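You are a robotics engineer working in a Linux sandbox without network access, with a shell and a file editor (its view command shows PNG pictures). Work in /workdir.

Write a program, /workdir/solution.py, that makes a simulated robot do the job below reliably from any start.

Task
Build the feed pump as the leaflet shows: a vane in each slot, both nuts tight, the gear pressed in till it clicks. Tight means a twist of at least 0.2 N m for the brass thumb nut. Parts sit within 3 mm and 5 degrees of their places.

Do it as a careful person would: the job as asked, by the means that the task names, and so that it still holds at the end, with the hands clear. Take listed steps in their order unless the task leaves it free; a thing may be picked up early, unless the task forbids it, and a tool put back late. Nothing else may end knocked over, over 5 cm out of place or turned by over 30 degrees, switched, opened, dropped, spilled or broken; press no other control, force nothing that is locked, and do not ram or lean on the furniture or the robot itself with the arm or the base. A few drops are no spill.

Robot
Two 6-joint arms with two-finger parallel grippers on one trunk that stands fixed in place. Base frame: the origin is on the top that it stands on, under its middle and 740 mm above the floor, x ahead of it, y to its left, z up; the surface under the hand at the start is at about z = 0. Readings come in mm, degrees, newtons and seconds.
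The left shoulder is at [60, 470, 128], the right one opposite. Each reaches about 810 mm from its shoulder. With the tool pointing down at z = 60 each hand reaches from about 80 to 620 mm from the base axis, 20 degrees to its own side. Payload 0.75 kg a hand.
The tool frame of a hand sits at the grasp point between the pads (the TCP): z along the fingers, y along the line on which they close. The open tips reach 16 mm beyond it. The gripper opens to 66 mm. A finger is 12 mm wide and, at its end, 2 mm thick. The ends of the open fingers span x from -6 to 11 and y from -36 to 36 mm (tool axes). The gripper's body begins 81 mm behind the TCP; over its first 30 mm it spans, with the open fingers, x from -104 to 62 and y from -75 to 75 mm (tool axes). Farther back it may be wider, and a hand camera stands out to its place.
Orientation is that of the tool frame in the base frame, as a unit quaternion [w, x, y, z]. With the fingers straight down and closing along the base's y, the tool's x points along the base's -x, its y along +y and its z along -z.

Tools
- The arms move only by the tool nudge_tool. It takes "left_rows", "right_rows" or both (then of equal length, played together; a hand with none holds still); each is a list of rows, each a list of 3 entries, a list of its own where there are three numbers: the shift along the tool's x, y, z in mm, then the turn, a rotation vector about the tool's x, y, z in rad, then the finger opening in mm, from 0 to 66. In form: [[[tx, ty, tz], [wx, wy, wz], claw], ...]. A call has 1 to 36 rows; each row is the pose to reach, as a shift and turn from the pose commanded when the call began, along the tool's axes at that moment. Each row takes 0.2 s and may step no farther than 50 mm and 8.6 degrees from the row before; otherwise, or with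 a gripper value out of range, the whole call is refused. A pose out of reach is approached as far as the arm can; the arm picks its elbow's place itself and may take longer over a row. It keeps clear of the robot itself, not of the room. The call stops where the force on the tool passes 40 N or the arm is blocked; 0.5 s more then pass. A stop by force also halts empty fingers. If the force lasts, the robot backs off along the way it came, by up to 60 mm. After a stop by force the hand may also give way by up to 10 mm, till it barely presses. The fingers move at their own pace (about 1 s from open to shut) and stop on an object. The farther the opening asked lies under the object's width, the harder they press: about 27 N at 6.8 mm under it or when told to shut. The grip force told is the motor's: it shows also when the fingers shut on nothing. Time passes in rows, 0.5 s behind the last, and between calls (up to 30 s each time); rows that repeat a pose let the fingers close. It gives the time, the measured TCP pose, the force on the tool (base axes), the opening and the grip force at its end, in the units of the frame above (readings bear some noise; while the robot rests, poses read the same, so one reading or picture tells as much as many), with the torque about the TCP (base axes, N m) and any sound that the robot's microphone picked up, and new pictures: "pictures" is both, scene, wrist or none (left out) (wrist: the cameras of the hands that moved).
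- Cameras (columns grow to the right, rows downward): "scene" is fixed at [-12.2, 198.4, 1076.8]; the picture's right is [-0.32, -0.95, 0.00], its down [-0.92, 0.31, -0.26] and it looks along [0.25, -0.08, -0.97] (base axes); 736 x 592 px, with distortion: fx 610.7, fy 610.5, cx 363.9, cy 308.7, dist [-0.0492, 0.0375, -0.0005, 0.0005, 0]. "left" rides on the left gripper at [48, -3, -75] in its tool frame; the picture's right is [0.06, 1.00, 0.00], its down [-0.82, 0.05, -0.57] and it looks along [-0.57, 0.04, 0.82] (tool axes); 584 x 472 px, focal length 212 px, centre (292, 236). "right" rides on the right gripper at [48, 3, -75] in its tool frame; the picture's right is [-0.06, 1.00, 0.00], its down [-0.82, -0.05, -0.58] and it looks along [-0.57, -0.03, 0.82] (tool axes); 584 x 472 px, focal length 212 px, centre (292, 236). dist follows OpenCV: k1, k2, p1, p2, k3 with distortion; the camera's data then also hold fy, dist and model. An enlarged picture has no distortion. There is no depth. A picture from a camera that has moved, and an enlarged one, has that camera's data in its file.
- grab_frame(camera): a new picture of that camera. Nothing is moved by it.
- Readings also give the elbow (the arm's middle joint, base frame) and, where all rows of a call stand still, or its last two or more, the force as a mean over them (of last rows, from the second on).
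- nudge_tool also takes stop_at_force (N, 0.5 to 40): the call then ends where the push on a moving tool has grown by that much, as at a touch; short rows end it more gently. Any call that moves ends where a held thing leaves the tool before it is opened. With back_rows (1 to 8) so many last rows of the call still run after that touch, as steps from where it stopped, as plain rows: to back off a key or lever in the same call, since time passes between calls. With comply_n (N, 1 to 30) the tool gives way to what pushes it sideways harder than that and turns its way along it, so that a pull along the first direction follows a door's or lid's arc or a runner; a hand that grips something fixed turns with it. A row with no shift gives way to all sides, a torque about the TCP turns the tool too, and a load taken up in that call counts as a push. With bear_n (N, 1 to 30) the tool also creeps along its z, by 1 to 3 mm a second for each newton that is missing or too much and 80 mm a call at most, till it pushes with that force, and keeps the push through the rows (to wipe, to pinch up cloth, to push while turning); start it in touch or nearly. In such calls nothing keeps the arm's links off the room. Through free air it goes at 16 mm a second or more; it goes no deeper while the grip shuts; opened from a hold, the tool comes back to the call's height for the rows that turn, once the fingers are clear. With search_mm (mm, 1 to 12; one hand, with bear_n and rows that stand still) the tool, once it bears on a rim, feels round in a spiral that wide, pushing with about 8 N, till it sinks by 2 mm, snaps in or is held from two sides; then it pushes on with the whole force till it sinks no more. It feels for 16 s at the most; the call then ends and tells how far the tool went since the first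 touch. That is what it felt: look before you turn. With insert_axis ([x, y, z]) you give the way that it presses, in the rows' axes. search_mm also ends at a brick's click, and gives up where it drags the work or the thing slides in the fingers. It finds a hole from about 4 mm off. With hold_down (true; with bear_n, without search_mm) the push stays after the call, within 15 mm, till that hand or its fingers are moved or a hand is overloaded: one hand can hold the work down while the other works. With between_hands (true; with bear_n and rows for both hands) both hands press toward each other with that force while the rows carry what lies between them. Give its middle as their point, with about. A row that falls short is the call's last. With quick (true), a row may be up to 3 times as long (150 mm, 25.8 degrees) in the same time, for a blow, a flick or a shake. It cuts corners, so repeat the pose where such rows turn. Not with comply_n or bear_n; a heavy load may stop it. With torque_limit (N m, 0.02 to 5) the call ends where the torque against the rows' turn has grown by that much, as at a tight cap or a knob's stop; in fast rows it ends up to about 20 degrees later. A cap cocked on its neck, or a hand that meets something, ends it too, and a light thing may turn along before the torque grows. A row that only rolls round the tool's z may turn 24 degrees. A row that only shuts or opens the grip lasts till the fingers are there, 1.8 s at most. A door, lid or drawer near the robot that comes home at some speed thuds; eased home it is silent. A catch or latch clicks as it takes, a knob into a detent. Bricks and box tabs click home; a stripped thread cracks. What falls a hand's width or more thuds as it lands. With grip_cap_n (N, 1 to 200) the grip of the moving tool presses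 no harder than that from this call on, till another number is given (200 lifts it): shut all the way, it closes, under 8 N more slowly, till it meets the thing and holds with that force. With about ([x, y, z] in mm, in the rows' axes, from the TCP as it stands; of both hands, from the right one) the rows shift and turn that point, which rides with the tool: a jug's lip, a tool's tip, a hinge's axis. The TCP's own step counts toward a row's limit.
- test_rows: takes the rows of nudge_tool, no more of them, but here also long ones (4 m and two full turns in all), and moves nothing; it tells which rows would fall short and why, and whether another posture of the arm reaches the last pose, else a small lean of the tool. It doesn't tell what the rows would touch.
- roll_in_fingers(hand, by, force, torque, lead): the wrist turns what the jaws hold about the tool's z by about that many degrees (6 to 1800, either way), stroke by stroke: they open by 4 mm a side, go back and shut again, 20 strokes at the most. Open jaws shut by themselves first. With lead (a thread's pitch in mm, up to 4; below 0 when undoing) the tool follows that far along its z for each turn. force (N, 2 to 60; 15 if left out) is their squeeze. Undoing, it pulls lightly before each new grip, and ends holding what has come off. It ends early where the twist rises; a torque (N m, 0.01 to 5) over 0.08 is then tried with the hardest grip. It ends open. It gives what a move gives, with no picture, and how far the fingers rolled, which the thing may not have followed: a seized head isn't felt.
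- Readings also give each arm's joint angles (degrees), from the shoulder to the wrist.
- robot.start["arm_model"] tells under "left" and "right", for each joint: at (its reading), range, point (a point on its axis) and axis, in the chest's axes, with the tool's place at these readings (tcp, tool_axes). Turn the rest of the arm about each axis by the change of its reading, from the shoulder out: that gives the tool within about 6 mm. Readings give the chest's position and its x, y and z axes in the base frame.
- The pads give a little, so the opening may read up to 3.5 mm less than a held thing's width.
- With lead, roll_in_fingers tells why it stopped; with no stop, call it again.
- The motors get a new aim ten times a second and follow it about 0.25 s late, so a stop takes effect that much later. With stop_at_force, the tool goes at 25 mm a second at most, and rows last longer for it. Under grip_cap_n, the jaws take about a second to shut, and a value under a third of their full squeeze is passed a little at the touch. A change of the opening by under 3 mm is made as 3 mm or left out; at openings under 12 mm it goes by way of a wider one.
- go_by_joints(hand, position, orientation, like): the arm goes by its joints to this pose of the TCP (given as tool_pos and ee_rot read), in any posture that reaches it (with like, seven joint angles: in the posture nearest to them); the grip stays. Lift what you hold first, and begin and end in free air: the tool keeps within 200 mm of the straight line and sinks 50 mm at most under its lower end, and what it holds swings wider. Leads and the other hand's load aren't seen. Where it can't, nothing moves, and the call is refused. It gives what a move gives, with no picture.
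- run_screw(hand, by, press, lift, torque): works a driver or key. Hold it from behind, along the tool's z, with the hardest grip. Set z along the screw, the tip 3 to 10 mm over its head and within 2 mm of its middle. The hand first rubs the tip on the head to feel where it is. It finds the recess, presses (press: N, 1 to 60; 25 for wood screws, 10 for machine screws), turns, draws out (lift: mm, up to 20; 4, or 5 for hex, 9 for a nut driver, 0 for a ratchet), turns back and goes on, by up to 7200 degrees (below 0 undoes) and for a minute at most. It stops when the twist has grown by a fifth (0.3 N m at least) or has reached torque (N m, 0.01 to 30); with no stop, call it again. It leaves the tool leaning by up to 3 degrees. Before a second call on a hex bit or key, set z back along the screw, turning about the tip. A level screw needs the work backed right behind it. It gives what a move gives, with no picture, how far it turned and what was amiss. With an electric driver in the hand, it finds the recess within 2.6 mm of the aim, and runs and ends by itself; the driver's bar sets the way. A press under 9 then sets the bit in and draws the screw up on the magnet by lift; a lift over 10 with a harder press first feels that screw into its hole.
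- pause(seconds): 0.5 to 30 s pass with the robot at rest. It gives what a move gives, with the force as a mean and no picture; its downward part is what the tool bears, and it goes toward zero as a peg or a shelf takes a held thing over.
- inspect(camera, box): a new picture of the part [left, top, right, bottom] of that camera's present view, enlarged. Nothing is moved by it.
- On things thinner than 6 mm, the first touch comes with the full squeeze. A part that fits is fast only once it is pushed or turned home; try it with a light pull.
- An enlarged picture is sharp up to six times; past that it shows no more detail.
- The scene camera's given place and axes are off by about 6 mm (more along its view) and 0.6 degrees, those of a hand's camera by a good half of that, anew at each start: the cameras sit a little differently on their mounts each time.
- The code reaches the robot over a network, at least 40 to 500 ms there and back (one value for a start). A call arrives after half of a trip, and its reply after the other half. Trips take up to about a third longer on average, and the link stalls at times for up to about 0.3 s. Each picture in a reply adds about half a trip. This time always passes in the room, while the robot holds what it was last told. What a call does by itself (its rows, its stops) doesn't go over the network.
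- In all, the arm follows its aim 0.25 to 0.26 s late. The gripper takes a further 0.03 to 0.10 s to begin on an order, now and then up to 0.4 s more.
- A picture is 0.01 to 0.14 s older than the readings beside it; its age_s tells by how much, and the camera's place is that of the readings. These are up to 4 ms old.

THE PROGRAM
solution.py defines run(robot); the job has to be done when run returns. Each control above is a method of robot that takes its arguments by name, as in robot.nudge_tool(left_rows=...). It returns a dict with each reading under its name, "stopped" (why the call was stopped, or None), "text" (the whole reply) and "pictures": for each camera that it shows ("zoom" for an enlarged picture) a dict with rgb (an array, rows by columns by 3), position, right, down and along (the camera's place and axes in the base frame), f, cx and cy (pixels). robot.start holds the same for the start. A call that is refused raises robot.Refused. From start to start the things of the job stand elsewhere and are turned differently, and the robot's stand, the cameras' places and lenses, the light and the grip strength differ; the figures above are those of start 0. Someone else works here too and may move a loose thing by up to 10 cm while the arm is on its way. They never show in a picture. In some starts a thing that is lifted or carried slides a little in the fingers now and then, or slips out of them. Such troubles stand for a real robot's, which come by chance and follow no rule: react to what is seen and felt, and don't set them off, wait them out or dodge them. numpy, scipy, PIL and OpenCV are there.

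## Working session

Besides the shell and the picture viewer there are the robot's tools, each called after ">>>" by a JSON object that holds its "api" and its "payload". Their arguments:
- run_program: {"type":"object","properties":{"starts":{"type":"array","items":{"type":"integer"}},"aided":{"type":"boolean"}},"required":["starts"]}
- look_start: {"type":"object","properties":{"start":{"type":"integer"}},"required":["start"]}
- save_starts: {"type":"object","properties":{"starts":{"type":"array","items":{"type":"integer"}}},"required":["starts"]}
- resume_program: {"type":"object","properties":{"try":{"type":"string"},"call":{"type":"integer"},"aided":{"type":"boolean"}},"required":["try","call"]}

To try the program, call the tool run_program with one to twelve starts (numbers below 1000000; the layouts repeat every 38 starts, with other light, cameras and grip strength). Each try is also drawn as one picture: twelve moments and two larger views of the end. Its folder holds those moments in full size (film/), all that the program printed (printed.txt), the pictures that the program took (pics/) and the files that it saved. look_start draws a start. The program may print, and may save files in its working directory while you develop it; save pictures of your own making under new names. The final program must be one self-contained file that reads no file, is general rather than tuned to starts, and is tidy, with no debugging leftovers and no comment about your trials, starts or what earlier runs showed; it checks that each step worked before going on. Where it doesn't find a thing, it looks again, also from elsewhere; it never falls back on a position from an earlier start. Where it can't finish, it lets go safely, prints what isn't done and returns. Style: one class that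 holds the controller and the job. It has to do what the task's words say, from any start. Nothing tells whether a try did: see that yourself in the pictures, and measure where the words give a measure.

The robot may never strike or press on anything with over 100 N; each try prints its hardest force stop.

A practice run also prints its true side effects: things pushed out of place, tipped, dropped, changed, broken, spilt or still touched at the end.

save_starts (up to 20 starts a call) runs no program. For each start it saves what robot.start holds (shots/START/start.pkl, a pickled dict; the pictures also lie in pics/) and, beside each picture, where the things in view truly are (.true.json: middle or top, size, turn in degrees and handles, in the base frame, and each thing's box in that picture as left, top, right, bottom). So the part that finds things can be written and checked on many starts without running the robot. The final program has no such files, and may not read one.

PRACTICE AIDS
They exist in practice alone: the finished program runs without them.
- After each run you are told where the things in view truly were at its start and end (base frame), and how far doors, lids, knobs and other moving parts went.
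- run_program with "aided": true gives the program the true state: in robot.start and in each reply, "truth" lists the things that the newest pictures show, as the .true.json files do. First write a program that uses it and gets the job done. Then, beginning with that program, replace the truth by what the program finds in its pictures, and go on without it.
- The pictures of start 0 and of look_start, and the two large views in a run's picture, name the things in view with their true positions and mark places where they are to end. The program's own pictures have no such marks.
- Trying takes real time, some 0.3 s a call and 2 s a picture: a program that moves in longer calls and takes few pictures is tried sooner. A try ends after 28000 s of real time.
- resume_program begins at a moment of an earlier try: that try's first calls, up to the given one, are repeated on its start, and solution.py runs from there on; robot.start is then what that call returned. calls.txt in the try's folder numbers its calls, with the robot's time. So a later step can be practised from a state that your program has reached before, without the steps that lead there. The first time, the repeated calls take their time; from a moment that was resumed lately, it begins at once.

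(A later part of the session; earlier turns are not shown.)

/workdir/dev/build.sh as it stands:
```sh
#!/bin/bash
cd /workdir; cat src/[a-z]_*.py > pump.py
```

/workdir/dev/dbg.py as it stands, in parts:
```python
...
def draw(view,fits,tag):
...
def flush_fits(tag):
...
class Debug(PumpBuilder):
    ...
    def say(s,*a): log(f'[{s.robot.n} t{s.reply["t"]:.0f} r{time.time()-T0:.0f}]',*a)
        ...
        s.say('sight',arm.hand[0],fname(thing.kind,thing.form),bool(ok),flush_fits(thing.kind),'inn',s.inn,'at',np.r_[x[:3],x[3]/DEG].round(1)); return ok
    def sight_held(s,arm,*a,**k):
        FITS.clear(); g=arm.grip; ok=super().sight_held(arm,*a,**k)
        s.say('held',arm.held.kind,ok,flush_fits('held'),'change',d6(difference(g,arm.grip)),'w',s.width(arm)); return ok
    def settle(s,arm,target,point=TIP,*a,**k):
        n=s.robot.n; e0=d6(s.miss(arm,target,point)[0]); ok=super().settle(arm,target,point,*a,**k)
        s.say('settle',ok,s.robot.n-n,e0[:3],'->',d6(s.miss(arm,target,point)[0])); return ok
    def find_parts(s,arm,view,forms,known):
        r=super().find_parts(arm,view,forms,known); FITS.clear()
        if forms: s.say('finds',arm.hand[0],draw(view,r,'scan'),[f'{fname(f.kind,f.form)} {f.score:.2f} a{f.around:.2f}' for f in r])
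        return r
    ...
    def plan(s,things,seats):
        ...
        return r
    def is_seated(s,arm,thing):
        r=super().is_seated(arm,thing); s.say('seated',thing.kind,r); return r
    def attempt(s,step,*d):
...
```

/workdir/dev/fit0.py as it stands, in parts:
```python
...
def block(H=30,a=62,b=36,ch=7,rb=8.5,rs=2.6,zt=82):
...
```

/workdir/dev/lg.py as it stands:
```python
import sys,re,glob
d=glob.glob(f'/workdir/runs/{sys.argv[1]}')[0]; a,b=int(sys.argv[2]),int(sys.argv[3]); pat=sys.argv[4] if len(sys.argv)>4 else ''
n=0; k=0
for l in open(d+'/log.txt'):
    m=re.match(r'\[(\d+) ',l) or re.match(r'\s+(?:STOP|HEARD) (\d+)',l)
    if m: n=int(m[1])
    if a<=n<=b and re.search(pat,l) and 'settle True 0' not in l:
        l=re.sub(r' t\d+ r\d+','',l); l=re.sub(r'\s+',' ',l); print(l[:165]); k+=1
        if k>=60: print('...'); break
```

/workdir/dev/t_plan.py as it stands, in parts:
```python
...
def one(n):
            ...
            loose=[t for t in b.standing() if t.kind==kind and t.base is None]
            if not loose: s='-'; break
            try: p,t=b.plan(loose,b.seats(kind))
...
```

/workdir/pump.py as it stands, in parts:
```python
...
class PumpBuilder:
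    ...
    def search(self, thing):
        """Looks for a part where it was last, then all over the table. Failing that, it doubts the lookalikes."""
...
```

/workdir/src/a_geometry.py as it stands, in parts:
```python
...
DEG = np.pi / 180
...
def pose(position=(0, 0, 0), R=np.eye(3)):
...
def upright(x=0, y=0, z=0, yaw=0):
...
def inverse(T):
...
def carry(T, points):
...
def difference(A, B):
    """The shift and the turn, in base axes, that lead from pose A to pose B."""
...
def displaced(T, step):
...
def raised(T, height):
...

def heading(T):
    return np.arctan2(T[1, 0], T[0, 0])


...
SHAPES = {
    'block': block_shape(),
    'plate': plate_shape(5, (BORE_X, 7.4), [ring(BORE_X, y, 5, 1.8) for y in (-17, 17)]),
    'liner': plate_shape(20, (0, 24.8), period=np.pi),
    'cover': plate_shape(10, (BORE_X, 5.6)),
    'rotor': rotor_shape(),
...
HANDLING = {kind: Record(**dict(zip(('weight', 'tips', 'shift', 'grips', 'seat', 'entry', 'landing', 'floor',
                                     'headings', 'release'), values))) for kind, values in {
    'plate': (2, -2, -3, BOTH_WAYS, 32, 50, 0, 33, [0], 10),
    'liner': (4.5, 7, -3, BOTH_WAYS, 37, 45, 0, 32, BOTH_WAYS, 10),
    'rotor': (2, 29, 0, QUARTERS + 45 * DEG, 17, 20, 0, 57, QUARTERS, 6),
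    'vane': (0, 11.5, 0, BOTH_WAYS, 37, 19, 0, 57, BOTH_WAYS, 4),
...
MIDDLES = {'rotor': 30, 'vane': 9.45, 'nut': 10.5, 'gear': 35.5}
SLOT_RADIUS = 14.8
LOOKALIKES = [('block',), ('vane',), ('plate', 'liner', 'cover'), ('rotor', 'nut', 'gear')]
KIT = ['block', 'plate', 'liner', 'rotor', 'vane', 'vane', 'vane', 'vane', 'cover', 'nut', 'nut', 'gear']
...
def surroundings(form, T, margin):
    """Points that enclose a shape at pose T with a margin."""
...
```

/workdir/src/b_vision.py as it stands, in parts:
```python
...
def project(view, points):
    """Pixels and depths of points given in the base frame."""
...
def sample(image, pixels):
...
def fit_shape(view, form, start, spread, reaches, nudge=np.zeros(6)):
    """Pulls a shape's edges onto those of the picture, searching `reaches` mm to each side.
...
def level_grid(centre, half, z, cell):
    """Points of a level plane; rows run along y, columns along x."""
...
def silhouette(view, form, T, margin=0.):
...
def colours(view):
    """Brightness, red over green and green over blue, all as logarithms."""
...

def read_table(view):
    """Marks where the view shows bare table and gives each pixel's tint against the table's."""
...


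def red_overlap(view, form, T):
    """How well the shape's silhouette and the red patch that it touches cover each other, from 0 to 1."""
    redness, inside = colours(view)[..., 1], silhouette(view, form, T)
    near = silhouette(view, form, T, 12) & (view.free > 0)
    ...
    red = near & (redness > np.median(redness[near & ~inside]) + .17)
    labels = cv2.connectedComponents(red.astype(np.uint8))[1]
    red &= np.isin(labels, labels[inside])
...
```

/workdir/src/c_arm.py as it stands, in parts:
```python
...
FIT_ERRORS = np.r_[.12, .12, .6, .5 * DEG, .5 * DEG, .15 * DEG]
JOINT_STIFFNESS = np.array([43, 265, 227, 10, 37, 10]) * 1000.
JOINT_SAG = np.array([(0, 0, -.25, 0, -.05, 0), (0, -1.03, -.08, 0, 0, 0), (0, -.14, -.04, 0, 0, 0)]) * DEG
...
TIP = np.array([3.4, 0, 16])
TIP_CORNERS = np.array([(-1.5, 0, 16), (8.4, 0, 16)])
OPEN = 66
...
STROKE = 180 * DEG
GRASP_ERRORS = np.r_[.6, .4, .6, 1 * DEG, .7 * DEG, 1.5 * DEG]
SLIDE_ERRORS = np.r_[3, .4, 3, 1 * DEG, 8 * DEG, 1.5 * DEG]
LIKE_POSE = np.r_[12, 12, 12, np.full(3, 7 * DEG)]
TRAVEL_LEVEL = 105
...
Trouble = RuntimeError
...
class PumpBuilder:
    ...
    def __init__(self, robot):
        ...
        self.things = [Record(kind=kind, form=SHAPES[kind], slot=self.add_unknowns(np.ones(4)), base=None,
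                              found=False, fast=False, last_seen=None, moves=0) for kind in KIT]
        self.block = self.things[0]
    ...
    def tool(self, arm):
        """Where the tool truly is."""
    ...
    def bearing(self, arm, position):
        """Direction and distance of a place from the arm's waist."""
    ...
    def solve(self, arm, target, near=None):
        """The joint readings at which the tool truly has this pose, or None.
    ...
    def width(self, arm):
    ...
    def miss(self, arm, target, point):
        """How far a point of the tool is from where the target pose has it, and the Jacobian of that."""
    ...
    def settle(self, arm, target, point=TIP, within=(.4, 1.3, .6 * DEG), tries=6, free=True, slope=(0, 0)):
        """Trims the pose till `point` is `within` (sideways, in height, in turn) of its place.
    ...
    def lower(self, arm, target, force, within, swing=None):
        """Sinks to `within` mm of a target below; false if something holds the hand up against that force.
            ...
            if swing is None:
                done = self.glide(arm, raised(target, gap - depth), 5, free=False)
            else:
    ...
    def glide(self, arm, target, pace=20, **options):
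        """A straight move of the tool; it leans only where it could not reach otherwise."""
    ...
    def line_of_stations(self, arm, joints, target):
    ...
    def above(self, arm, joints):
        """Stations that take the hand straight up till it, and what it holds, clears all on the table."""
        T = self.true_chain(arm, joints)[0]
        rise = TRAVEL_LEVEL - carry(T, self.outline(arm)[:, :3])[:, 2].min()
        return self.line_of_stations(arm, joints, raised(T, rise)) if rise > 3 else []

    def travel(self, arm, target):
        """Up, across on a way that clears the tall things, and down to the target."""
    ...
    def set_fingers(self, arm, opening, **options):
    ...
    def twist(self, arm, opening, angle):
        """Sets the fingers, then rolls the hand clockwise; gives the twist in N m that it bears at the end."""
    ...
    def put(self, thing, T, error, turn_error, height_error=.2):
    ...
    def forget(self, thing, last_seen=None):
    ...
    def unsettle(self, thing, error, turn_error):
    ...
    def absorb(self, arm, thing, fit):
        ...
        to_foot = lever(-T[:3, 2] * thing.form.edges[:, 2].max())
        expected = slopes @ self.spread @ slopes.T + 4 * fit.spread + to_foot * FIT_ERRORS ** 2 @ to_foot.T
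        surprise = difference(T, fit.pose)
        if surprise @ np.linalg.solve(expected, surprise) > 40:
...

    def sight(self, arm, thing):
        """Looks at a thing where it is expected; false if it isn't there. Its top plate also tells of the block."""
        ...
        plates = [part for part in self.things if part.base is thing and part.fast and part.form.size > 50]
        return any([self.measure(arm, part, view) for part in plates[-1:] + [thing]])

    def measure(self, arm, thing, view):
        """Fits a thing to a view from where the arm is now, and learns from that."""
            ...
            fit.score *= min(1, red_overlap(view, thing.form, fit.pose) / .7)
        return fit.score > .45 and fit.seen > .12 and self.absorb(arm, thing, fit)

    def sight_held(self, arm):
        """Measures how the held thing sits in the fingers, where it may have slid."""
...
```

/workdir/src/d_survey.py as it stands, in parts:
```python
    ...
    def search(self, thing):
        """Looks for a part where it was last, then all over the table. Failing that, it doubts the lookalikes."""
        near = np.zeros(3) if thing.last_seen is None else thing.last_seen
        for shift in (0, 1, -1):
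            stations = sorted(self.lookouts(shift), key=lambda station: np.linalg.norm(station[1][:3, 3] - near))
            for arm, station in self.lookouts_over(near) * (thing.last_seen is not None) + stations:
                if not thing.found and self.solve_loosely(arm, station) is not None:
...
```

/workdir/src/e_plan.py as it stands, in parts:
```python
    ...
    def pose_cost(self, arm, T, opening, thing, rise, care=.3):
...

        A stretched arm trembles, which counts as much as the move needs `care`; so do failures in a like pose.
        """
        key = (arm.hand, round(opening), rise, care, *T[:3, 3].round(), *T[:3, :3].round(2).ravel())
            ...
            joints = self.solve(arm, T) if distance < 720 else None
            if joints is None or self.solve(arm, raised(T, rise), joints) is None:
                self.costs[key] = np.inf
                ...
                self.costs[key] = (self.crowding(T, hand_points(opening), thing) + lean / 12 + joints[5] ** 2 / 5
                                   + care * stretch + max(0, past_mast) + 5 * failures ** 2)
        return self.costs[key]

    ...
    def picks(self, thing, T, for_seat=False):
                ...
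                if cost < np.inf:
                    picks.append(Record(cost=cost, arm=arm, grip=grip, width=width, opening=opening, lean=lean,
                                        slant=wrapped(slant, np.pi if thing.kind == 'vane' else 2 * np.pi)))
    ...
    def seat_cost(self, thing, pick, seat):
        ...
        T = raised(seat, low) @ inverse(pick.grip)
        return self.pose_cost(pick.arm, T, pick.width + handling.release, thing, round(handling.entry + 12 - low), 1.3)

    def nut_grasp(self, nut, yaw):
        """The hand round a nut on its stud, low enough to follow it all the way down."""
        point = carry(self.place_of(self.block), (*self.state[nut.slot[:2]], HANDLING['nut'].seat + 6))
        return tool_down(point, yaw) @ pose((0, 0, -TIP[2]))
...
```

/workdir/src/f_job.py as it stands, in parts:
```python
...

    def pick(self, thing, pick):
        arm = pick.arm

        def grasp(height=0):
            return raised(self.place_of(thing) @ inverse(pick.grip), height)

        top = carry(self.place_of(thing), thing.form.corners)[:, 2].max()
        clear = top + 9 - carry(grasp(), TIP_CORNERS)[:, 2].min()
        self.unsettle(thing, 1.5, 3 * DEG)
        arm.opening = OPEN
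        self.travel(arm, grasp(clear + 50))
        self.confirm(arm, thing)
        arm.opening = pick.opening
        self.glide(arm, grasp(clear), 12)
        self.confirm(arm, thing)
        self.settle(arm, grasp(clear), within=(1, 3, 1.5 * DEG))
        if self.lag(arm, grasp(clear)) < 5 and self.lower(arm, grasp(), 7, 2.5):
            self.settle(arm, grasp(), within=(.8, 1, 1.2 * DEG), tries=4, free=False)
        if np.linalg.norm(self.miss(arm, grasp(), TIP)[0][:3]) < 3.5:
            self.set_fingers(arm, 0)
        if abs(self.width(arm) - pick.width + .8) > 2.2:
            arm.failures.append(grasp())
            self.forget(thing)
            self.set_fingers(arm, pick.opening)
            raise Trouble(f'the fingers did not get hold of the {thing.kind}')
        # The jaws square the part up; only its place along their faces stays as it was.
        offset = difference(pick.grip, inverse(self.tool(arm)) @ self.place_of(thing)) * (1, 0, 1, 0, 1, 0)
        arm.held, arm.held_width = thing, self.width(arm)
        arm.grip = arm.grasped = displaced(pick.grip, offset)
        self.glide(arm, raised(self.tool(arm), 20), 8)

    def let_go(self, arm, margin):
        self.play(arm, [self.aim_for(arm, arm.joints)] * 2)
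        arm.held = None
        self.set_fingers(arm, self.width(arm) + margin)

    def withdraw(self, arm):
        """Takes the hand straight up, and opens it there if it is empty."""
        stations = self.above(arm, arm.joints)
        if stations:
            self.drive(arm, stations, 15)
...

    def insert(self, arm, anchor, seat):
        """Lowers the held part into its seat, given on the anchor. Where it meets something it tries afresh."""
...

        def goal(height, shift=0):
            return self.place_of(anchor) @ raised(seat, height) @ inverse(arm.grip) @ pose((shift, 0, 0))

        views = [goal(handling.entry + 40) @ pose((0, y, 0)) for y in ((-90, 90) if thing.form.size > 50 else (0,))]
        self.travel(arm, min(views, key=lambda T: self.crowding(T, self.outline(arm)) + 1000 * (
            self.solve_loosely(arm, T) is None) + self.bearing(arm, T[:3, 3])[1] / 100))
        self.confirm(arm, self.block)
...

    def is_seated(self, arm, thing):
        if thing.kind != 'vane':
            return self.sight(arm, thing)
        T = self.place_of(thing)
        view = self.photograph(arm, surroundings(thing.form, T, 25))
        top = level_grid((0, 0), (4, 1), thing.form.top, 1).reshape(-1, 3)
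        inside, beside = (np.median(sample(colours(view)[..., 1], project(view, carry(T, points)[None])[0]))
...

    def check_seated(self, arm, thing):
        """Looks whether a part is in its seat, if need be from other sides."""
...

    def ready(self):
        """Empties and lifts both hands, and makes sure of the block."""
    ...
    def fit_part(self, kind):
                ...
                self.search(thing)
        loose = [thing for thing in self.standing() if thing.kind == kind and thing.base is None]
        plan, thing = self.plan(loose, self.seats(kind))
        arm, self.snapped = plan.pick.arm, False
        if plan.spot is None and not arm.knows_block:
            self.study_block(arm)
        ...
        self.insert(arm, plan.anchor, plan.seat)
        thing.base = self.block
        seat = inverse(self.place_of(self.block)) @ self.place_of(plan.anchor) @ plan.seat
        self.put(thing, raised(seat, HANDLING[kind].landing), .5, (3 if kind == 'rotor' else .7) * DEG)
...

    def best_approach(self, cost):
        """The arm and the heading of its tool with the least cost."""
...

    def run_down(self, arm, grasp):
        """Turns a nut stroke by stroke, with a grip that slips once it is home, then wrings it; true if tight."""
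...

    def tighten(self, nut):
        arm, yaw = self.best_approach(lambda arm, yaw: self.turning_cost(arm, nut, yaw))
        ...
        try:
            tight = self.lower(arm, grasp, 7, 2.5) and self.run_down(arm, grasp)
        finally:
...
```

```bash
cd /workdir; for d in runs/036_*; do echo "== $d"; python - "$d" <<'E'
import sys,re
out=[]
for l in open(sys.argv[1]+'/log.txt'):
    if 'STEP tighten' in l: out.append('\n')
    m=re.search(r'twist (\S+) (\d+) (\S+) w (\S+) g (\S+)',l)
    if m: out.append(('%d'%round(100*float(m[3]))) if m[1]!='0' else ('|' if m[2]=='0' else '')+'w%d'%round(100*float(m[3])))
    if 'STOP' in l and 'held' in l: out.append('STOP')
print(' '.join(out))
E
done 2>&1 | cut -c1-330
```

```text
== runs/036_start104
STOP
== runs/036_start110

 4 4 5 5 4 3 2 7 5 5 4 1 7 9 |w1 w9 w12 w20 w29 w19 w21 w19 w17 w25 
 2 1 2 1 5 2 5 4 2 6 0 5 STOP 
 8 STOP 
 14 |w7 w21 w24 w17 w10 w7 w18 w24 w22 w16 14 |w1 w20 w25 w18 w15 w4 w13 w23 w22 w19 12 |w1 w25 w30 w19 w21 w13 w12 w13 w26 w23
== runs/036_start111

 -2 -3 5 4 2 1 6 3 4 1 2 7 12 |w1 w18 w12 w16 w11 w17 w22 w21 w17 w15 15 |w-3 w24 w25 w17 w12 w16 w16 w22 w20 w17 8 |w4 w24 w23 w21 w17 w7 w18 w17 w26 w22 11 |w1 w22 w23 w32 
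 4 5 3 2 4 3 2 3 3 0 4 5 5 STOP 
 11 |w0 w24 w20 w24 w19 w13 w26 w31 w30 w27
== runs/036_start113

 5 3 5 4 3 5 5 5 6 7 3 2 13 |w0 w20 w29 w26 w26 w17 w18 w21 w25 w34 
 4 8 3 2 0 4 4 6 5 3 3 4 STOP 
 15 |w4 w26 w27 w25 w15 w11 w23 w26 w23 w17 STOP 
 STOP 
 STOP 
 13 |w-2 w13 w16 w22 w20 w16 w15 w24 w38
== runs/036_start77

== runs/036_start78

== runs/036_start81

 6 5 5 7 3 3 6 6 5 3 4 2 10 |w0 w13 w21 w17 w12 w14 w13 w20 w32 
 11 |w-2 w2 w4 w1 w6 w2 w5 w5 w3 w0 3 1 4 3 6 5 10 |w-1 w1 w2 w3 w1 w4 w4 w1 w-2 w0 2 2 1 11 |w-3 w9 w0 w16 w24 w20 w21 w14 w14 w12 STOP 
 10 |w1 w12 w14 w18 w26 w33
== runs/036_start85
STOP STOP 
 4 -2 3 3 8 3 8 4 3 7 3 3 STOP 
 STOP 
 STOP 
 22 |w-4 w20 w27 w21 w21 w19 w26 w31 w30 w27 
 3 4 4 6 -1 8 10 |w-2 w4 w5 w1 w2 w3 w1 w2 w6 w0 6 3 -1 3 16 |w5 w20 w23 w29 w34
== runs/036_start92

 7 4 2 6 6 -1 2 -1 6 3 5 3 STOP 
 18 |w1 w24 w25 w19 w22 w32 
 4 0 4 5 7 1 7 2 2 4 2 1 11 |w1 w28 w34
== runs/036_start94

 4 2 4 2 3 2 1 2 7 4 5 5 14 |w6 w22 w17 w15 w10 w19 w24 w17 w22 w12 17 |w7 w24 w27 w24 w12 w23 w22 w14 w12 w26 STOP 
 9 8 11 |w1 w14 w26 w21 w20 w15 w13 w23 w24 w25 9 1 7 7 1 7 6 6 8 5 11 |w-2 w14 w18 w32 
 2 2 1 2 3 5 0 0 3 5 7 5 12 |w1 w17 w17 w9 w12 w25 w25 w23 w12 w18 15 |w-1 w21 w18 w17 w11 w25 w25 w27 w25 w17 10 |w2 w23 w27 w22 w18 w15 w21 w24 w28 w25
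== runs/036_start97

 0 2 6 3 -1 4 1 -1 4 4 3 5 1 9 |w-2 w19 w20 w24 w29 w38 
 4 1 7 4 6 4 2 4 2 7 2 4 STOP 
 STOP 
 12 |w-4 w12 w16 w31 w26 w31 w19 w16 w29 w37
== runs/036_start99

 2 8 6 5 2 2 5 3 6 5 4 7 14 |w-1 w16 w17 w18 w20 w26 w29 w30 w16 w20 
 4 1 4 4 5 2 2 4 5 1 3 5 12 |w-2 w15 w17 w30 w27 w27 w19 w22 w31 w9
```

```bash
cd /workdir; python - <<'E'
import glob,re,numpy as np,collections
np.set_printoptions(suppress=True,precision=2)
R=collections.defaultdict(list); S=collections.defaultdict(list)
for d in sorted(glob.glob('runs/03[2-6]*')):
    try: L=open(d+'/log.txt').read().split('\n')
    except: continue
    for i,l in enumerate(L):
        m=re.search(r'sight \w (\S+) True #\d+ score (\S+) seen (\S+) inn \[([^\]]*)\] at \[([^\]]*)\]',l)
        if m:
            at=np.array(m[5].split(),float); 
            key=m[1]+(' fitted' if at[2]>14 else '')
            R[key].append(np.array(m[4].split(),float)); S[key].append(max(map(float,m[2].split('/'))))
for k in sorted(R):
    r=np.array(R[k]); print(k,len(r),'mean',r.mean(0)[:3],'sd',r.std(0),'score pct',np.percentile(S[k],[2,10,50]))
E
grep -h "STOP.*held" -B3 runs/0[23]*/log.txt | grep -v twist | grep -c STOP; for d in runs/03[2-6]*; do grep -H "slipped out" $d/log.txt 2>/dev/null; done | cut -c1-120
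```

```text
block 828 mean [-0.01  0.02 -0.25] sd [0.55 0.76 0.98 0.45 0.39 0.21] score pct [0.56 0.62 0.71]
cover 43 mean [ 1.16  0.71 -0.1 ] sd [3.46 3.61 1.05 1.57 0.99 0.56] score pct [0.65 0.7  0.75]
cover fitted 197 mean [-0.01 -0.09  0.07] sd [1.11 1.26 0.46 0.54 0.63 0.88] score pct [0.71 0.74 0.83]
gear 26 mean [ 0.21 -0.08  0.12] sd [0.77 0.71 0.7  0.5  0.47 0.01] score pct [0.71 0.72 0.79]
gear fitted 24 mean [-0.07  0.05 -0.12] sd [0.31 0.52 0.66 0.15 0.23 0.  ] score pct [0.72 0.74 0.8 ]
liner 51 mean [-0.39 -0.17 -0.5 ] sd [1.7  2.53 1.56 0.6  0.58 1.04] score pct [0.56 0.59 0.67]
liner fitted 169 mean [-0.15  0.06 -0.05] sd [0.44 0.4  0.63 0.5  0.78 0.19] score pct [0.58 0.63 0.68]
nut 64 mean [-0.34  0.16  0.76] sd [1.71 1.23 1.12 0.22 0.25 0.  ] score pct [0.75 0.78 0.81]
nut fitted 115 mean [-0.02  0.04  0.51] sd [0.54 0.56 2.   0.25 0.26 0.  ] score pct [0.75 0.77 0.8 ]
nut~1 2 mean [-0.07 -0.16  0.69] sd [0.44 0.49 0.24 0.08 0.1  0.08] score pct [0.69 0.69 0.71]
nut~2 2 mean [-0.63 -0.87  1.39] sd [0.26 0.51 0.58 0.08 0.63 0.  ] score pct [0.53 0.53 0.55]
plate 40 mean [ 1.3  -0.2   0.36] sd [3.71 0.79 1.19 0.53 0.42 0.17] score pct [0.6  0.68 0.76]
plate fitted 59 mean [ 0.01 -0.01  0.58] sd [0.34 0.38 0.76 0.47 0.29 0.19] score pct [0.46 0.51 0.76]
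rotor 55 mean [ 1.38  1.21 -0.46] sd [4.63 3.76 1.81 1.19 1.12 1.23] score pct [0.65 0.67 0.78]
rotor fitted 237 mean [0.07 0.02 0.39] sd [0.54 0.55 0.66 0.82 0.71 0.52] score pct [0.65 0.74 0.8 ]
vane 216 mean [-0.11  0.1   1.09] sd [0.73 1.06 1.71 0.57 0.58 0.99] score pct [0.79 0.81 0.85]
vane~0 2 mean [ 0.35 -0.07 -4.45] sd [0.01 0.24 3.33 1.17 0.18 0.33] score pct [0.87 0.87 0.87]
vane~1 52 mean [-0.03 -0.01 -0.27] sd [0.91 0.77 1.93 1.26 2.21 0.32] score pct [0.47 0.49 0.88]
19
runs/032_start48/log.txt:[243 t438 r259] TROUBLE RuntimeError('the vane slipped out')
runs/036_start104/log.txt:[74 t129 r116] TROUBLE RuntimeError('the plate slipped out')
runs/036_start85/log.txt:[106 t186 r150] TROUBLE RuntimeError('the liner slipped out')
runs/036_start85/log.txt:[428 t731 r566] TROUBLE RuntimeError('the nut slipped out')
```

```bash
cd /workdir; python dev/lg.py 032_start48 228 246 | cut -c1-170 | tail -9; echo; python dev/lg.py 036_start104 58 76| cut -c1-170| tail -12; echo; python dev/lg.py 036_start85 95 107| cut -c1-170| tail -9; echo; python dev/lg.py 036_start85 415 429| cut -c1-170| tail -9
```

```text
[235] sight r vane True #87 score 0.81 seen 1.00 inn [-1.9 0.11 5.32 0.16 0.54 -0.11] at [396.8 -57.5 0. 155.6] 
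[237] sight r vane True #88 score 0.90 seen 1.00 inn [ 0.24 0.65 0.33 -0.43 -0.64 -0.19] at [397. -57.1 0. 155.5] 
[239] lower True 2 15.7 -> [-1.2 -0.6 0.7] [2.2, 2.0, -0.2] 
[240] settle True 1 [-1.18 -0.59 0.71] -> [-0.42 0.09 -0.81 0.1 -0.13 0.11] 
[241] closed 3.7 
 STOP 243 nudge_tool stopped in row 7 (right hand): the held thing left the tool; the commanded pose is now the measured one 
[243] TROUBLE RuntimeError('the vane slipped out') 
[243] CHECKPOINT 08 
[244] STEP fit_part vane 

[61] lower True 3 16.1 -> [-0.5 -0. 0.4] [-0.2, 0.3, -0.4] 
[62] closed 55.8 
[65] sight l block True #41 score 0.69 seen 0.52 inn [ 0.93 0.12 -0.88 0.26 -0.21 0.18] at [355.7 80.4 -0. 175.1] 
[67] held plate True #42 score 0.77/0.76 seen 0.95 change [-0.23 0.02 5.57 -0.05 -2.46 -0.13] w 55.8 
[68] sight l block True #43 score 0.86 seen 0.24 inn [ 0.02 0.55 -0.35 -0. -0.16 -0. ] at [355.8 80.5 -0. 175.1] 
[70] sight l block True #44 score 0.82 seen 0.26 inn [ 0.25 -0.17 0.12 0.01 -0.11 -0.01] at [355.8 80.5 -0. 175.1] 
[72] settle True 2 [ 1.56 -0.4 0.2 ] -> [-0.11 -0.29 -0.01 -0.27 -0.06 0.03] 
[73] lower True 1 10.0 -> [-0.2 -0.4 0.4] [0.2, 0.6, -2.8] swing 
[73] DIP plate True [-0.1 0.47 -6.33] r 494 l out -0.68 
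 STOP 74 nudge_tool stopped in row 4 (left hand): the held thing left the tool; the commanded pose is now the measured one 
[74] TROUBLE RuntimeError('the plate slipped out') 
[74] CHECKPOINT 02 

[95] sight l liner True #45 score 0.67 seen 1.00 inn [-0.02 0.35 -0.56 -0.15 0.08 0.06] at [ 63.4 280.5 -0.1 80.3] 
[96] settle True 1 [-0.37 1. -0.33] -> [ 0.15 0.96 -0.13 -0.01 0.04 0.19] 
[101] lower True 5 21.3 -> [-0.2 1. -1. ] [-0.2, -0.2, -0.2] 
[103] settle True 2 [-0.19 1.02 -1. ] -> [-0.11 0.47 0.18 -0.28 0.1 0.1 ] 
[104] closed 55.8 
 STOP 106 nudge_tool stopped in row 5 (left hand): the held thing left the tool; the commanded pose is now the measured one 
[106] TROUBLE RuntimeError('the liner slipped out') 
[106] CHECKPOINT 03 
[107] STEP fit_part liner 

[418] PLAN nut left cost 0.0 pick 0.0 lean 0 open 42 from [391. 357. 0.] direct 1.9s 
[420] sight l nut True #141 score 0.77 seen 1.00 inn [-0.56 0.25 2.14 0.06 0.03 0. ] at [391. 357.6 0. 0.9] 
[422] sight l nut True #142 score 0.79 seen 1.00 inn [-0.36 -0.07 1.27 0.17 -0.24 -0. ] at [390.9 357.6 0.1 2. ] 
[425] lower True 3 17.8 -> [-0.2 0.3 -0.9] [0.2, -0.1, -0.3] 
[426] closed 24.7 
 STOP 428 nudge_tool stopped in row 7 (left hand): the held thing left the tool; the commanded pose is now the measured one 
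[428] TROUBLE RuntimeError('the nut slipped out') 
[428] CHECKPOINT 12 
[429] STEP fit_part nut 
```

```bash
cd /workdir; cp -r src src_036; cat > /tmp/e1.py <<'E'
import sys; sys.path.insert(0,'dev'); from edit import sub
sub('src/a_geometry.py',[
('''def heading(T):''','''def backed_off(T, height):
    """A pose of the hand higher up on its way out: straight up or, beside the robot's mast, along the fingers."""
    return pose(height * T[:3, 2] / T[2, 2]) @ T if np.hypot(*T[:2, 3]) < 110 else raised(T, height)


def heading(T):'''),
('''SLOT_RADIUS = 14.8
''','''SLOT_RADIUS, SLOT_PLAY = 14.8, 1.4
'''),
])
sub('src/b_vision.py',[
('''def read_table(view):''','''def red_parts(view):
    """Where the view shows the red of the vanes, which bronze, brass and the table do not reach."""
    return colours(view) @ (0, 1, -.5) > .17


def read_table(view):'''),
(('''    redness, inside = colours(view)[..., 1]''','''    labels = cv2.connectedComponents(red.astype'''),
'''    inside, near = silhouette(view, form, T), silhouette(view, form, T, 12) & (view.free > 0)
    red = near & red_parts(view)
'''),
])
sub('src/c_arm.py',[
('''SLIDE_ERRORS = np.r_[3, .4, 3, 1 * DEG, 8 * DEG, 1.5 * DEG]
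''','''SLIDE_ERRORS = np.r_[.35, .3, .45, .7 * DEG, 1 * DEG, 1 * DEG]
SLIDES = (0, 2.5, 4, 5.5, 7, 8.5)
'''),
('''found=False, fast=False, last_seen=None, moves=0)''','''found=False, fast=False, last_seen=None, moves=0, turned=0)'''),
('''done = self.glide(arm, raised(target, gap - depth), 5, free=False)''','''done = self.glide(arm, backed_off(target, gap - depth), 5, free=False)'''),
('''        """Stations that take the hand straight up till it, and what it holds, clears all on the table."""''',
'''        """Stations that take the hand up till it, and what it holds, clears all on the table."""'''),
('''self.line_of_stations(arm, joints, raised(T, rise)) if rise > 3''','''self.line_of_stations(arm, joints, backed_off(T, rise)) if rise > 3'''),
('''        expected = slopes @ self.spread @ slopes.T + 4 * fit.spread + to_foot * FIT_ERRORS ** 2 @ to_foot.T
''','''        in_depth = np.r_[T[:3, 3] - (self.tool(arm) @ arm.mount)[:3, 3], 0, 0, 0] * EDGE_ERROR / thing.form.size
        expected = (slopes @ self.spread @ slopes.T + 4 * fit.spread + to_foot * FIT_ERRORS ** 2 @ to_foot.T
                    + np.outer(in_depth, in_depth))
'''),
('''JOINT_STIFFNESS =''','''EDGE_ERROR = .1
JOINT_STIFFNESS ='''),
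(('''    def sight_held(self, arm):''',None),
'''    def sight_held(self, arm, errors=SLIDE_ERRORS, slides=SLIDES):
        """Measures how the held thing sits in the fingers, where it may have slid down since it was grasped."""
        T, form, small = self.tool(arm), arm.held.form, arm.held.kind == 'vane'
        view = self.photograph(arm, surroundings(form, T @ arm.grasped, 10))
        axes, red, best = np.kron(np.eye(2), T[:3, :3]), red_parts(view), .35
        for slide in slides:
            looseness = 3 if slide and not small else 1
            start, spread = raised(T @ arm.grasped, -slide), axes * (looseness * errors) ** 2 @ axes.T
            fit = fit_shape(view, form, start, spread, (2.5, 1.2, .5) if looseness > 1 else (1.5, .8, .5))
            step, inside = difference(start, fit.pose), silhouette(view, form, fit.pose) & (view.free > 0)
            cover = min(1, red[inside].mean() / .9) if small and inside.any() else 1
            merit = fit.score * cover - .01 * step @ np.linalg.solve(spread, step) - .04 * (slide > 0)
            if merit > best:
                best, arm.grip = merit, inverse(T) @ fit.pose
'''),
])
sub('src/d_survey.py',[
('''        near = np.zeros(3) if thing.last_seen is None else thing.last_seen
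''','''        near = np.zeros(3) if thing.last_seen is None else thing.last_seen
        if self.block.found and np.linalg.norm((near - self.place_of(self.block)[:3, 3])[:2]) < 70:
            self.search_seats(thing)
'''),
])
sub('src/e_plan.py',[
('''self.solve(arm, raised(T, rise), joints) is None''','''self.solve(arm, backed_off(T, rise), joints) is None'''),
('''        A stretched arm trembles, which counts as much as the move needs `care`; so do failures in a like pose.
''','''        A stretched arm trembles, which counts as much as the move needs `care`. So do a nearly straight wrist
        and failures in a like pose.
'''),
('''                                   + care * stretch + max(0, past_mast) + 5 * failures ** 2)
''','''                                   + care * stretch + max(0, 27 - abs(joints[4]) / DEG) / 2 + max(0, past_mast)
                                   + 5 * failures ** 2)
'''),
('''                    picks.append(Record(cost=cost, arm=arm,''','''                    cost += 1.5 * max(0, cost - 10)
                    picks.append(Record(cost=cost, arm=arm,'''),
('''        return self.pose_cost(pick.arm, T, pick.width + handling.release, thing, round(handling.entry + 12 - low), 1.3)
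''','''        cost = self.pose_cost(pick.arm, T, pick.width + handling.release, thing, round(handling.entry + 12 - low), 1.3)
        return cost + .3 * max(0, pick.lean / DEG) * (thing.kind == 'vane')
'''),
('''HANDLING['nut'].seat + 6))''','''HANDLING['nut'].seat + 4.5))'''),
])
sub('src/f_job.py',[
(('''    def pick(self, thing, pick):''','''    def let_go'''),
'''    def pick(self, thing, pick):
        """Takes a part. Till the fingers hold it, the grasp counts among those that failed."""
        arm = pick.arm

        def grasp(height=0):
            return backed_off(self.place_of(thing) @ inverse(pick.grip), height)

        top, tips = (points[:, 2] for points in (carry(self.place_of(thing), thing.form.corners),
                                                 carry(grasp(), TIP_CORNERS)))
        clear = top.max() + 9 - tips.min()
        self.unsettle(thing, 1.5, 3 * DEG)
        arm.failures.append(grasp())
        arm.opening = OPEN
        self.travel(arm, grasp(clear + 50))
        self.confirm(arm, thing)
        arm.opening = pick.opening
        self.glide(arm, grasp(clear), 12)
        self.confirm(arm, thing)
        self.settle(arm, grasp(clear), within=(1, 3, 1.5 * DEG))
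        if self.lag(arm, grasp(clear)) < 5 and self.lower(arm, grasp(), 7, 2.5):
            self.settle(arm, grasp(), within=(.8, 1, 1.2 * DEG), tries=4, free=False)
        # Fingers that are to go right down to the table and stop a little early have most likely met it.
        lag = self.lag(arm, grasp())
        table = lag if tips.min() < 2 and 2 < lag < 7.5 else 0
        if np.linalg.norm(self.miss(arm, grasp(table), TIP)[0][:3]) < 3.5:
            self.set_fingers(arm, 0)
        if abs(self.width(arm) - pick.width + .8) > 2.2:
            self.forget(thing)
            self.set_fingers(arm, pick.opening)
            raise Trouble(f'the fingers did not get hold of the {thing.kind}')
        # The jaws square the part up; only its place along their faces stays as it was.
        offset = difference(pick.grip, inverse(self.tool(arm)) @ raised(self.place_of(thing), table))
        arm.held, arm.held_width = thing, self.width(arm)
        arm.grip = arm.grasped = displaced(pick.grip, offset * (1, 0, 1, 0, 1, 0))
        self.sight_held(arm, GRASP_ERRORS, [0])
        arm.grasped = arm.grip
        arm.failures.pop()
        self.glide(arm, backed_off(self.tool(arm), 20), 8)

'''),
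('''        """Takes the hand straight up, and opens''','''        """Takes the hand up, and opens'''),
(('''        def goal(height, shift=0):''','''        views = [goal'''),
'''        def goal(height, shift=0):
            out = pose(leeway * height / handling.entry if height < handling.entry - 6 else leeway)
            return self.place_of(anchor) @ out @ raised(seat, height) @ inverse(arm.grip) @ pose((shift, 0, 0))

        leeway = self.leeway(anchor, seat)
'''),
('''    def insert(self, arm, anchor, seat):''','''    def leeway(self, anchor, seat):
        """The shift from a seat to the middle of the room round it: a slot is longer where the liner is far."""
        if anchor is self.block:
            return np.zeros(3)
        outward = np.r_[seat[:2, 3], 0] / SLOT_RADIUS
        return outward * SLOT_PLAY * min(1, 1 + upright(yaw=self.state[anchor.slot[3]])[0, :3] @ outward)

    def insert(self, arm, anchor, seat):'''),
(('''        top = level_grid((0, 0), (4, 1), thing.form.top, 1).reshape''','''    def check_seated'''),
'''        top = carry(T, level_grid((0, 0), (4, 1), thing.form.top, 1))
        return sample(red_parts(view).astype(np.uint8), project(view, top)[0]).mean() > .6

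'''),
('''    def ready(self):''','''    def enter_seat(self, thing, anchor, seat):
        """Notes a part as lying in this seat."""
        seat = inverse(self.place_of(self.block)) @ self.place_of(anchor) @ seat
        thing.base, thing.form, thing.found, thing.turned = self.block, SHAPES[thing.kind], True, 0
        self.put(thing, raised(seat, HANDLING[thing.kind].landing), .5, (3 if thing.kind == 'rotor' else .7) * DEG)
        thing.fast = thing.kind not in ('nut', 'gear')

    def search_seats(self, thing):
        """Looks whether a part that was lost over the block has dropped into a seat."""
        last_seen, tried = thing.last_seen, []
        arm = min(self.arms, key=lambda arm: self.bearing(arm, last_seen)[1])
        if self.steps_left()[0][2] == thing.kind and self.look_at_block(arm, 135, 0):
            self.confirm(arm, self.block)
            for anchor, seat in self.seats(thing.kind):
                if not any(np.allclose(seat[:3, 3], place) for place in tried):
                    tried.append(seat[:3, 3])
                    self.enter_seat(thing, anchor, seat)
                    if self.is_seated(arm, thing, .6):
                        return
                    self.forget(thing, last_seen)

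    def ready(self):'''),
(('''        thing.base = self.block
''','''    def best_approach'''),
'''        self.enter_seat(thing, plan.anchor, plan.seat)
        self.check_seated(arm, thing)

'''),
('''        loose = [thing for thing in self.standing() if thing.kind == kind and thing.base is None]
''','''        loose = [thing for thing in self.standing() if thing.kind == kind and thing.base is None]
        if not loose or not self.seats(kind):
            return
'''),
('''    def is_seated(self, arm, thing):
        if thing.kind != 'vane':
            return self.sight(arm, thing)''','''    def is_seated(self, arm, thing, score=.45):
        if thing.kind != 'vane':
            return self.sight(arm, thing, score)'''),
(('''    def run_down(self, arm, grasp):''','''    def tighten'''),
'''    def stroke(self, arm, nut):
        """Half a turn with a grip that slips once the nut is home, late ones in small steps; true if it resists."""
        step, turn, resists = STROKE / (1 if nut.turned < 9.5 * STROKE else 9), 0, False
        while turn < STROKE - DEG and not resists:
            turn, nut.turned = turn + step, nut.turned + step
            resists = self.twist(arm, 22.5, step) > .095
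        if self.width(arm) < 23.7:
            raise Trouble('the fingers lost the nut')
        self.twist(arm, 36, -turn)
        return resists

    def run_down(self, arm, nut, grasp):
        """Turns a nut stroke by stroke and wrings it whenever it resists; true if it is tight."""
        twists = []
        for _ in range(24):
            self.settle(arm, grasp, (0, 0, TIP[2]), (.8, 1.5, 1.5 * DEG), 4, False)
            if self.stroke(arm, nut) or nut.turned > 14 * STROKE:
                self.settle(arm, grasp, (0, 0, TIP[2]), (.8, 1.5, 1.5 * DEG), 4, False)
                twists.append(self.wring(arm))
                if max(twists) > .3 or sum(twist > .235 for twist in twists) > 2:
                    return True
        return False

'''),
('''self.run_down(arm, grasp)''','''self.run_down(arm, nut, grasp)'''),
])
sub('src/c_arm.py',[
('''    def sight(self, arm, thing):''','''    def sight(self, arm, thing, score=.45):'''),
('''any([self.measure(arm, part, view) for part''','''any([self.measure(arm, part, view, score) for part'''),
('''    def measure(self, arm, thing, view):''','''    def measure(self, arm, thing, view, score=.45):'''),
('''return fit.score > .45 and fit.seen''','''return fit.score > score and fit.seen'''),
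])
sub('dev/dbg.py',[
('''    def sight_held(s,arm,*a,**k):
        FITS.clear(); g=arm.grip; ok=super().sight_held(arm,*a,**k)
        s.say('held',arm.held.kind,ok,flush_fits('held'),''','''    def sight_held(s,arm,*a,**k):
        FITS.clear(); g=arm.grip; fs=[]; fit0=pump.fit_shape
        def hook(view,form,start,*a,**k):
            f=fit0(view,form,start,*a,**k); fs.append((view,f)); return f
        pump.fit_shape=hook
        try: super().sight_held(arm,*a,**k)
        finally: pump.fit_shape=fit0
        view,f=min(fs,key=lambda x:np.abs(x[1].pose-s.tool(arm)@arm.grip).max())
        s.say('held',arm.held.kind,arm.grip is not g,draw(view,[f],'held'),'score','/'.join(f'{x[1].score:.2f}' for x in fs),'ref' if a else '','''),
('''    def is_seated(s,arm,thing):
        r=super().is_seated(arm,thing)''','''    def is_seated(s,arm,thing,*a):
        r=super().is_seated(arm,thing,*a)'''),
])
E
python /tmp/e1.py && bash dev/build.sh && python -c "import pump" && grep -n "leeway" src/f_job.py
```

```text
133:    def leeway(self, anchor, seat):
145:            out = pose(leeway * height / handling.entry if height < handling.entry - 6 else leeway)
148:        leeway = self.leeway(anchor, seat)
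```

```bash
cd /workdir; cat > /tmp/e2.py <<'E'
import sys; sys.path.insert(0,'dev'); from edit import sub
sub('src/f_job.py',[
('''            out = pose(leeway * height / handling.entry if height < handling.entry - 6 else leeway)
            return self.place_of(anchor) @ out @ raised(seat, height) @ inverse(arm.grip) @ pose((shift, 0, 0))

        leeway = self.leeway(anchor, seat)
''','''            place = pose(self.leeway(anchor, seat) * (height >= handling.entry)) @ raised(seat, height)
            return self.place_of(anchor) @ place @ inverse(arm.grip) @ pose((shift, 0, 0))

'''),
('''        thing.fast = thing.kind not in ('nut', 'gear')

    def search_seats''','''
    def search_seats'''),
('''        if not loose or not self.seats(kind):''','''        if not loose:'''),
(('''    def is_seated(self''','''    def check_seated'''),
'''    def is_seated(self, arm, thing, score=.45):
        """Whether a part shows in its seat; that is all it needs, unless it is a nut or the gear."""
        if thing.kind == 'vane':
            T = self.place_of(thing)
            view = self.photograph(arm, surroundings(thing.form, T, 25))
            top = carry(T, level_grid((0, 0), (4, 1), thing.form.top, 1))
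            seated = sample(red_parts(view).astype(np.uint8), project(view, top)[0]).mean() > .6
        else:
            seated = self.sight(arm, thing, score)
        thing.fast = seated and thing.kind not in ('nut', 'gear')
        return seated

'''),
])
E
python /tmp/e2.py && bash dev/build.sh && python -c "import pump" && cat dev/t_surv*.py 2>/dev/null | head -40; ls dev
```

```text
__pycache__
an1.py
an2.py
an3.py
an4.py
arm0.py
build.sh
bundle.py
calfit.py
dbg.py
drv.py
edit.py
exp_dips.py
exp_full.py
exp_mast.py
exp_stack.py
exp_survey.py
exp_twist.py
fit0.py
kin.py
lg.py
mk_held.py
mock.py
mod0.py
plays.py
plot.py
replay.py
res.py
shapes.py
summ.py
sv.py
t_det.py
t_held.py
t_mask.py
t_plan.py
util.py
```

```bash
cd /workdir; head -c 1500 dev/t_det.py; echo; echo -----; cat dev/t_plan.py; echo -----; cat dev/replay.py | head -40; ls runs | sed 's/_start.*//' | uniq -c | tail -20
```

```text
import sys,time; sys.path.insert(0,'/workdir/dev'); from sv import *
from dbg import KIND
from multiprocessing import Pool
cv2.setNumThreads(1)
def one(f):
    D=load(f); b=PumpBuilder(Record(start=D['start'])); t0=time.time(); out=[]; ims=[]
    for a,m in zip(b.arms,D['mounts']): a.mount=m
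    for k,d in enumerate(D['views']):
        a=b.arms[d['hand']=='right']; a.joints=d['joints']; v=mkview(d); v.camera=b.tool(a)@a.mount
        found=b.scan(a,v,STANDING); im=v.rgb.copy()
        for t in found:
            T=b.place_of(t)
            for p in project(v,carry(T,visible_edges(t.form,T,v.camera[:3,3])[:,:3]))[0]: cv2.circle(im,(int(p[0]),int(p[1])),1,(0,255,0),-1)
            cv2.putText(im,t.kind,tuple(project(v,T[:3,3])[0].astype(int)),0,.7,(255,255,0),2)
        cv2.imwrite(f[:-10]+f'd_{k:02d}.jpg',im[...,::-1])
    truth={(t['name'],tuple(t['centre'])):t for t in D['truth'] if t['name'] in KIND}; used=set(); errs=[]
    for t in truth.values():
        c=[(np.linalg.norm(b.state[x.slot[:2]]-t['centre'][:2]),i) for i,x in enumerate(b.things) if x.kind==KIND[t['name']]]
        d,i=min(c) if c else (999,0)
        if d>22: out.append(f"MISS {KIND[t['name']]} {t['centre']}"); continue
        x=b.things[i]; used.add(i); errs.append(d); dy=wrapped(b.state[x.slot[3]]-t['yaw']*DEG,x.form.period) if x.form.period else 0
        if (abs(dy)>8*DEG and t['tilt']<10) or (x.form is not SHAPES[x.kind])!=(t['tilt']>10): out.append(f"POSE {x.kind} {t['centre']} {dy/DEG:.0f} tilt {t[
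-----
"""plans the whole job on the true layouts"""
import sys,json,glob; sys.path.insert(0,'/workdir/dev'); from dbg import *
from multiprocessing import Pool
def setup(n):
    st=pickle.load(open(f'/workdir/shots/{n}/start.pkl','rb')); b=PumpBuilder(Record(start=st)); tr={}
    for f in glob.glob(f'/workdir/shots/{n}/pics/*.true.json'):
        for t in json.load(open(f))['things']: tr[t['name'],tuple(t['centre'])]=t
    clutter=np.zeros(MAP.shape[:2],bool); tall=MAP[...,0]>700
    for t in tr.values():
        T=upright(*t['centre'][:2],0,t['yaw']*DEG)
        if t['name'] in KIND:
            th=[x for x in b.missing() if x.kind==KIND[t['name']]][0]; th.found=True
            if t['tilt']>10: th.form=FALLEN['vane'][1]; T=T@upright(yaw=np.pi/2)
            b.put(th,raised(T,t['foot_top_z'][0])@th.form.rest,1,1)
        else:
            m=(np.abs(carry(inverse(T),MAP)[...,:2])<np.array(t['size'][:2])/2).all(-1); clutter|=m
            if t['name']=='leaflet': tall|=m
    b.room=Record(clutter=distance_map(clutter|tall),tall=distance_map(tall)); return b
def one(n):
    b=setup(n); out=[]; t0=time.time()
    for kind in KIT[1:]:
        s=''
        for k in range(5):
            loose=[t for t in b.standing() if t.kind==kind and t.base is None]
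            if not loose: s='-'; break
            try: p,t=b.plan(loose,b.seats(kind))
            except Trouble: s+='FAIL'; break
            s+=f'{p.pick.arm.hand[0]}{p.pick.cost:.0f}'+(f'/{p.pick.lean/DEG:.0f}°' if p.pick.lean else '')
            if p.spot is None:
                s+=f'+{p.cost-p.pick.cost:.0f}'; t.base=b.block; b.put(t,inverse(b.place_of(b.block))@b.place_of(p.anchor)@p.seat,1,1); break
            t.moves+=1; s+=f'>({p.spot[0,3]:.0f},{p.spot[1,3]:.0f})'
            if abs(p.spot[2,2])>.9: t.form=SHAPES[kind]; b.put(t,upright(*p.spot[:2,3],0,heading(p.spot)),1,1)
            else: b.put(t,upright(*p.spot[:2,3],0,np.arctan2(p.spot[1,2],p.spot[0,2]))@t.form.rest,1,1)
        out.append(kind[0].upper()+':'+s)
    return f'{n} {time.time()-t0:.0f}s '+' '.join(out)
if __name__=='__main__':
    cv2.setNumThreads(1)
    for r in Pool(2).imap(one,[int(a) for a in sys.argv[1:]] or range(38)): print(r,flush=True)
-----
import sys; sys.path.insert(0,'/workdir/dev')
from dbg import *
from scipy.optimize import least_squares
def load(path):
    d=pickle.load(open(path,'rb')); rb=Record(start=d['start'],Refused=Exception)
    b=Debug(rb); b.from_truth(); b.state=d['state'].copy()
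    for a,m in zip(b.arms,d['mounts']): a.mount=m
    vs=[]
    for k in d['keep']:
        rgb=cv2.imdecode(k['png'],1); v=make_view(dict(rgb=rgb,f=k['f'],cx=k['centre'][0]+.5,cy=k['centre'][1]+.5),k['camera'])
        v.free=np.unpackbits(k['free'])[:rgb.shape[0]*rgb.shape[1]].reshape(rgb.shape[:2]); v.k=k; vs.append(v)
    return b,vs
def multi(view,form,T,spread,n=6,seed=0):
    rng=np.random.default_rng(seed)
    fs=[pump.fit_shape(view,form,T if i==0 else displaced(T,rng.multivariate_normal(np.zeros(6),spread/4)),spread,(2,1,.6)) for i in range(n)]
    return max(fs,key=lambda f:f.score),fs
      2 019
      1 020
      1 021
      1 022
      1 023
      1 024
      1 025
     11 026
      1 027
      1 028
      4 029
      1 030
      1 031
      6 032
      1 033
      1 034
      1 035
     12 036
      1 037
      1 038
```

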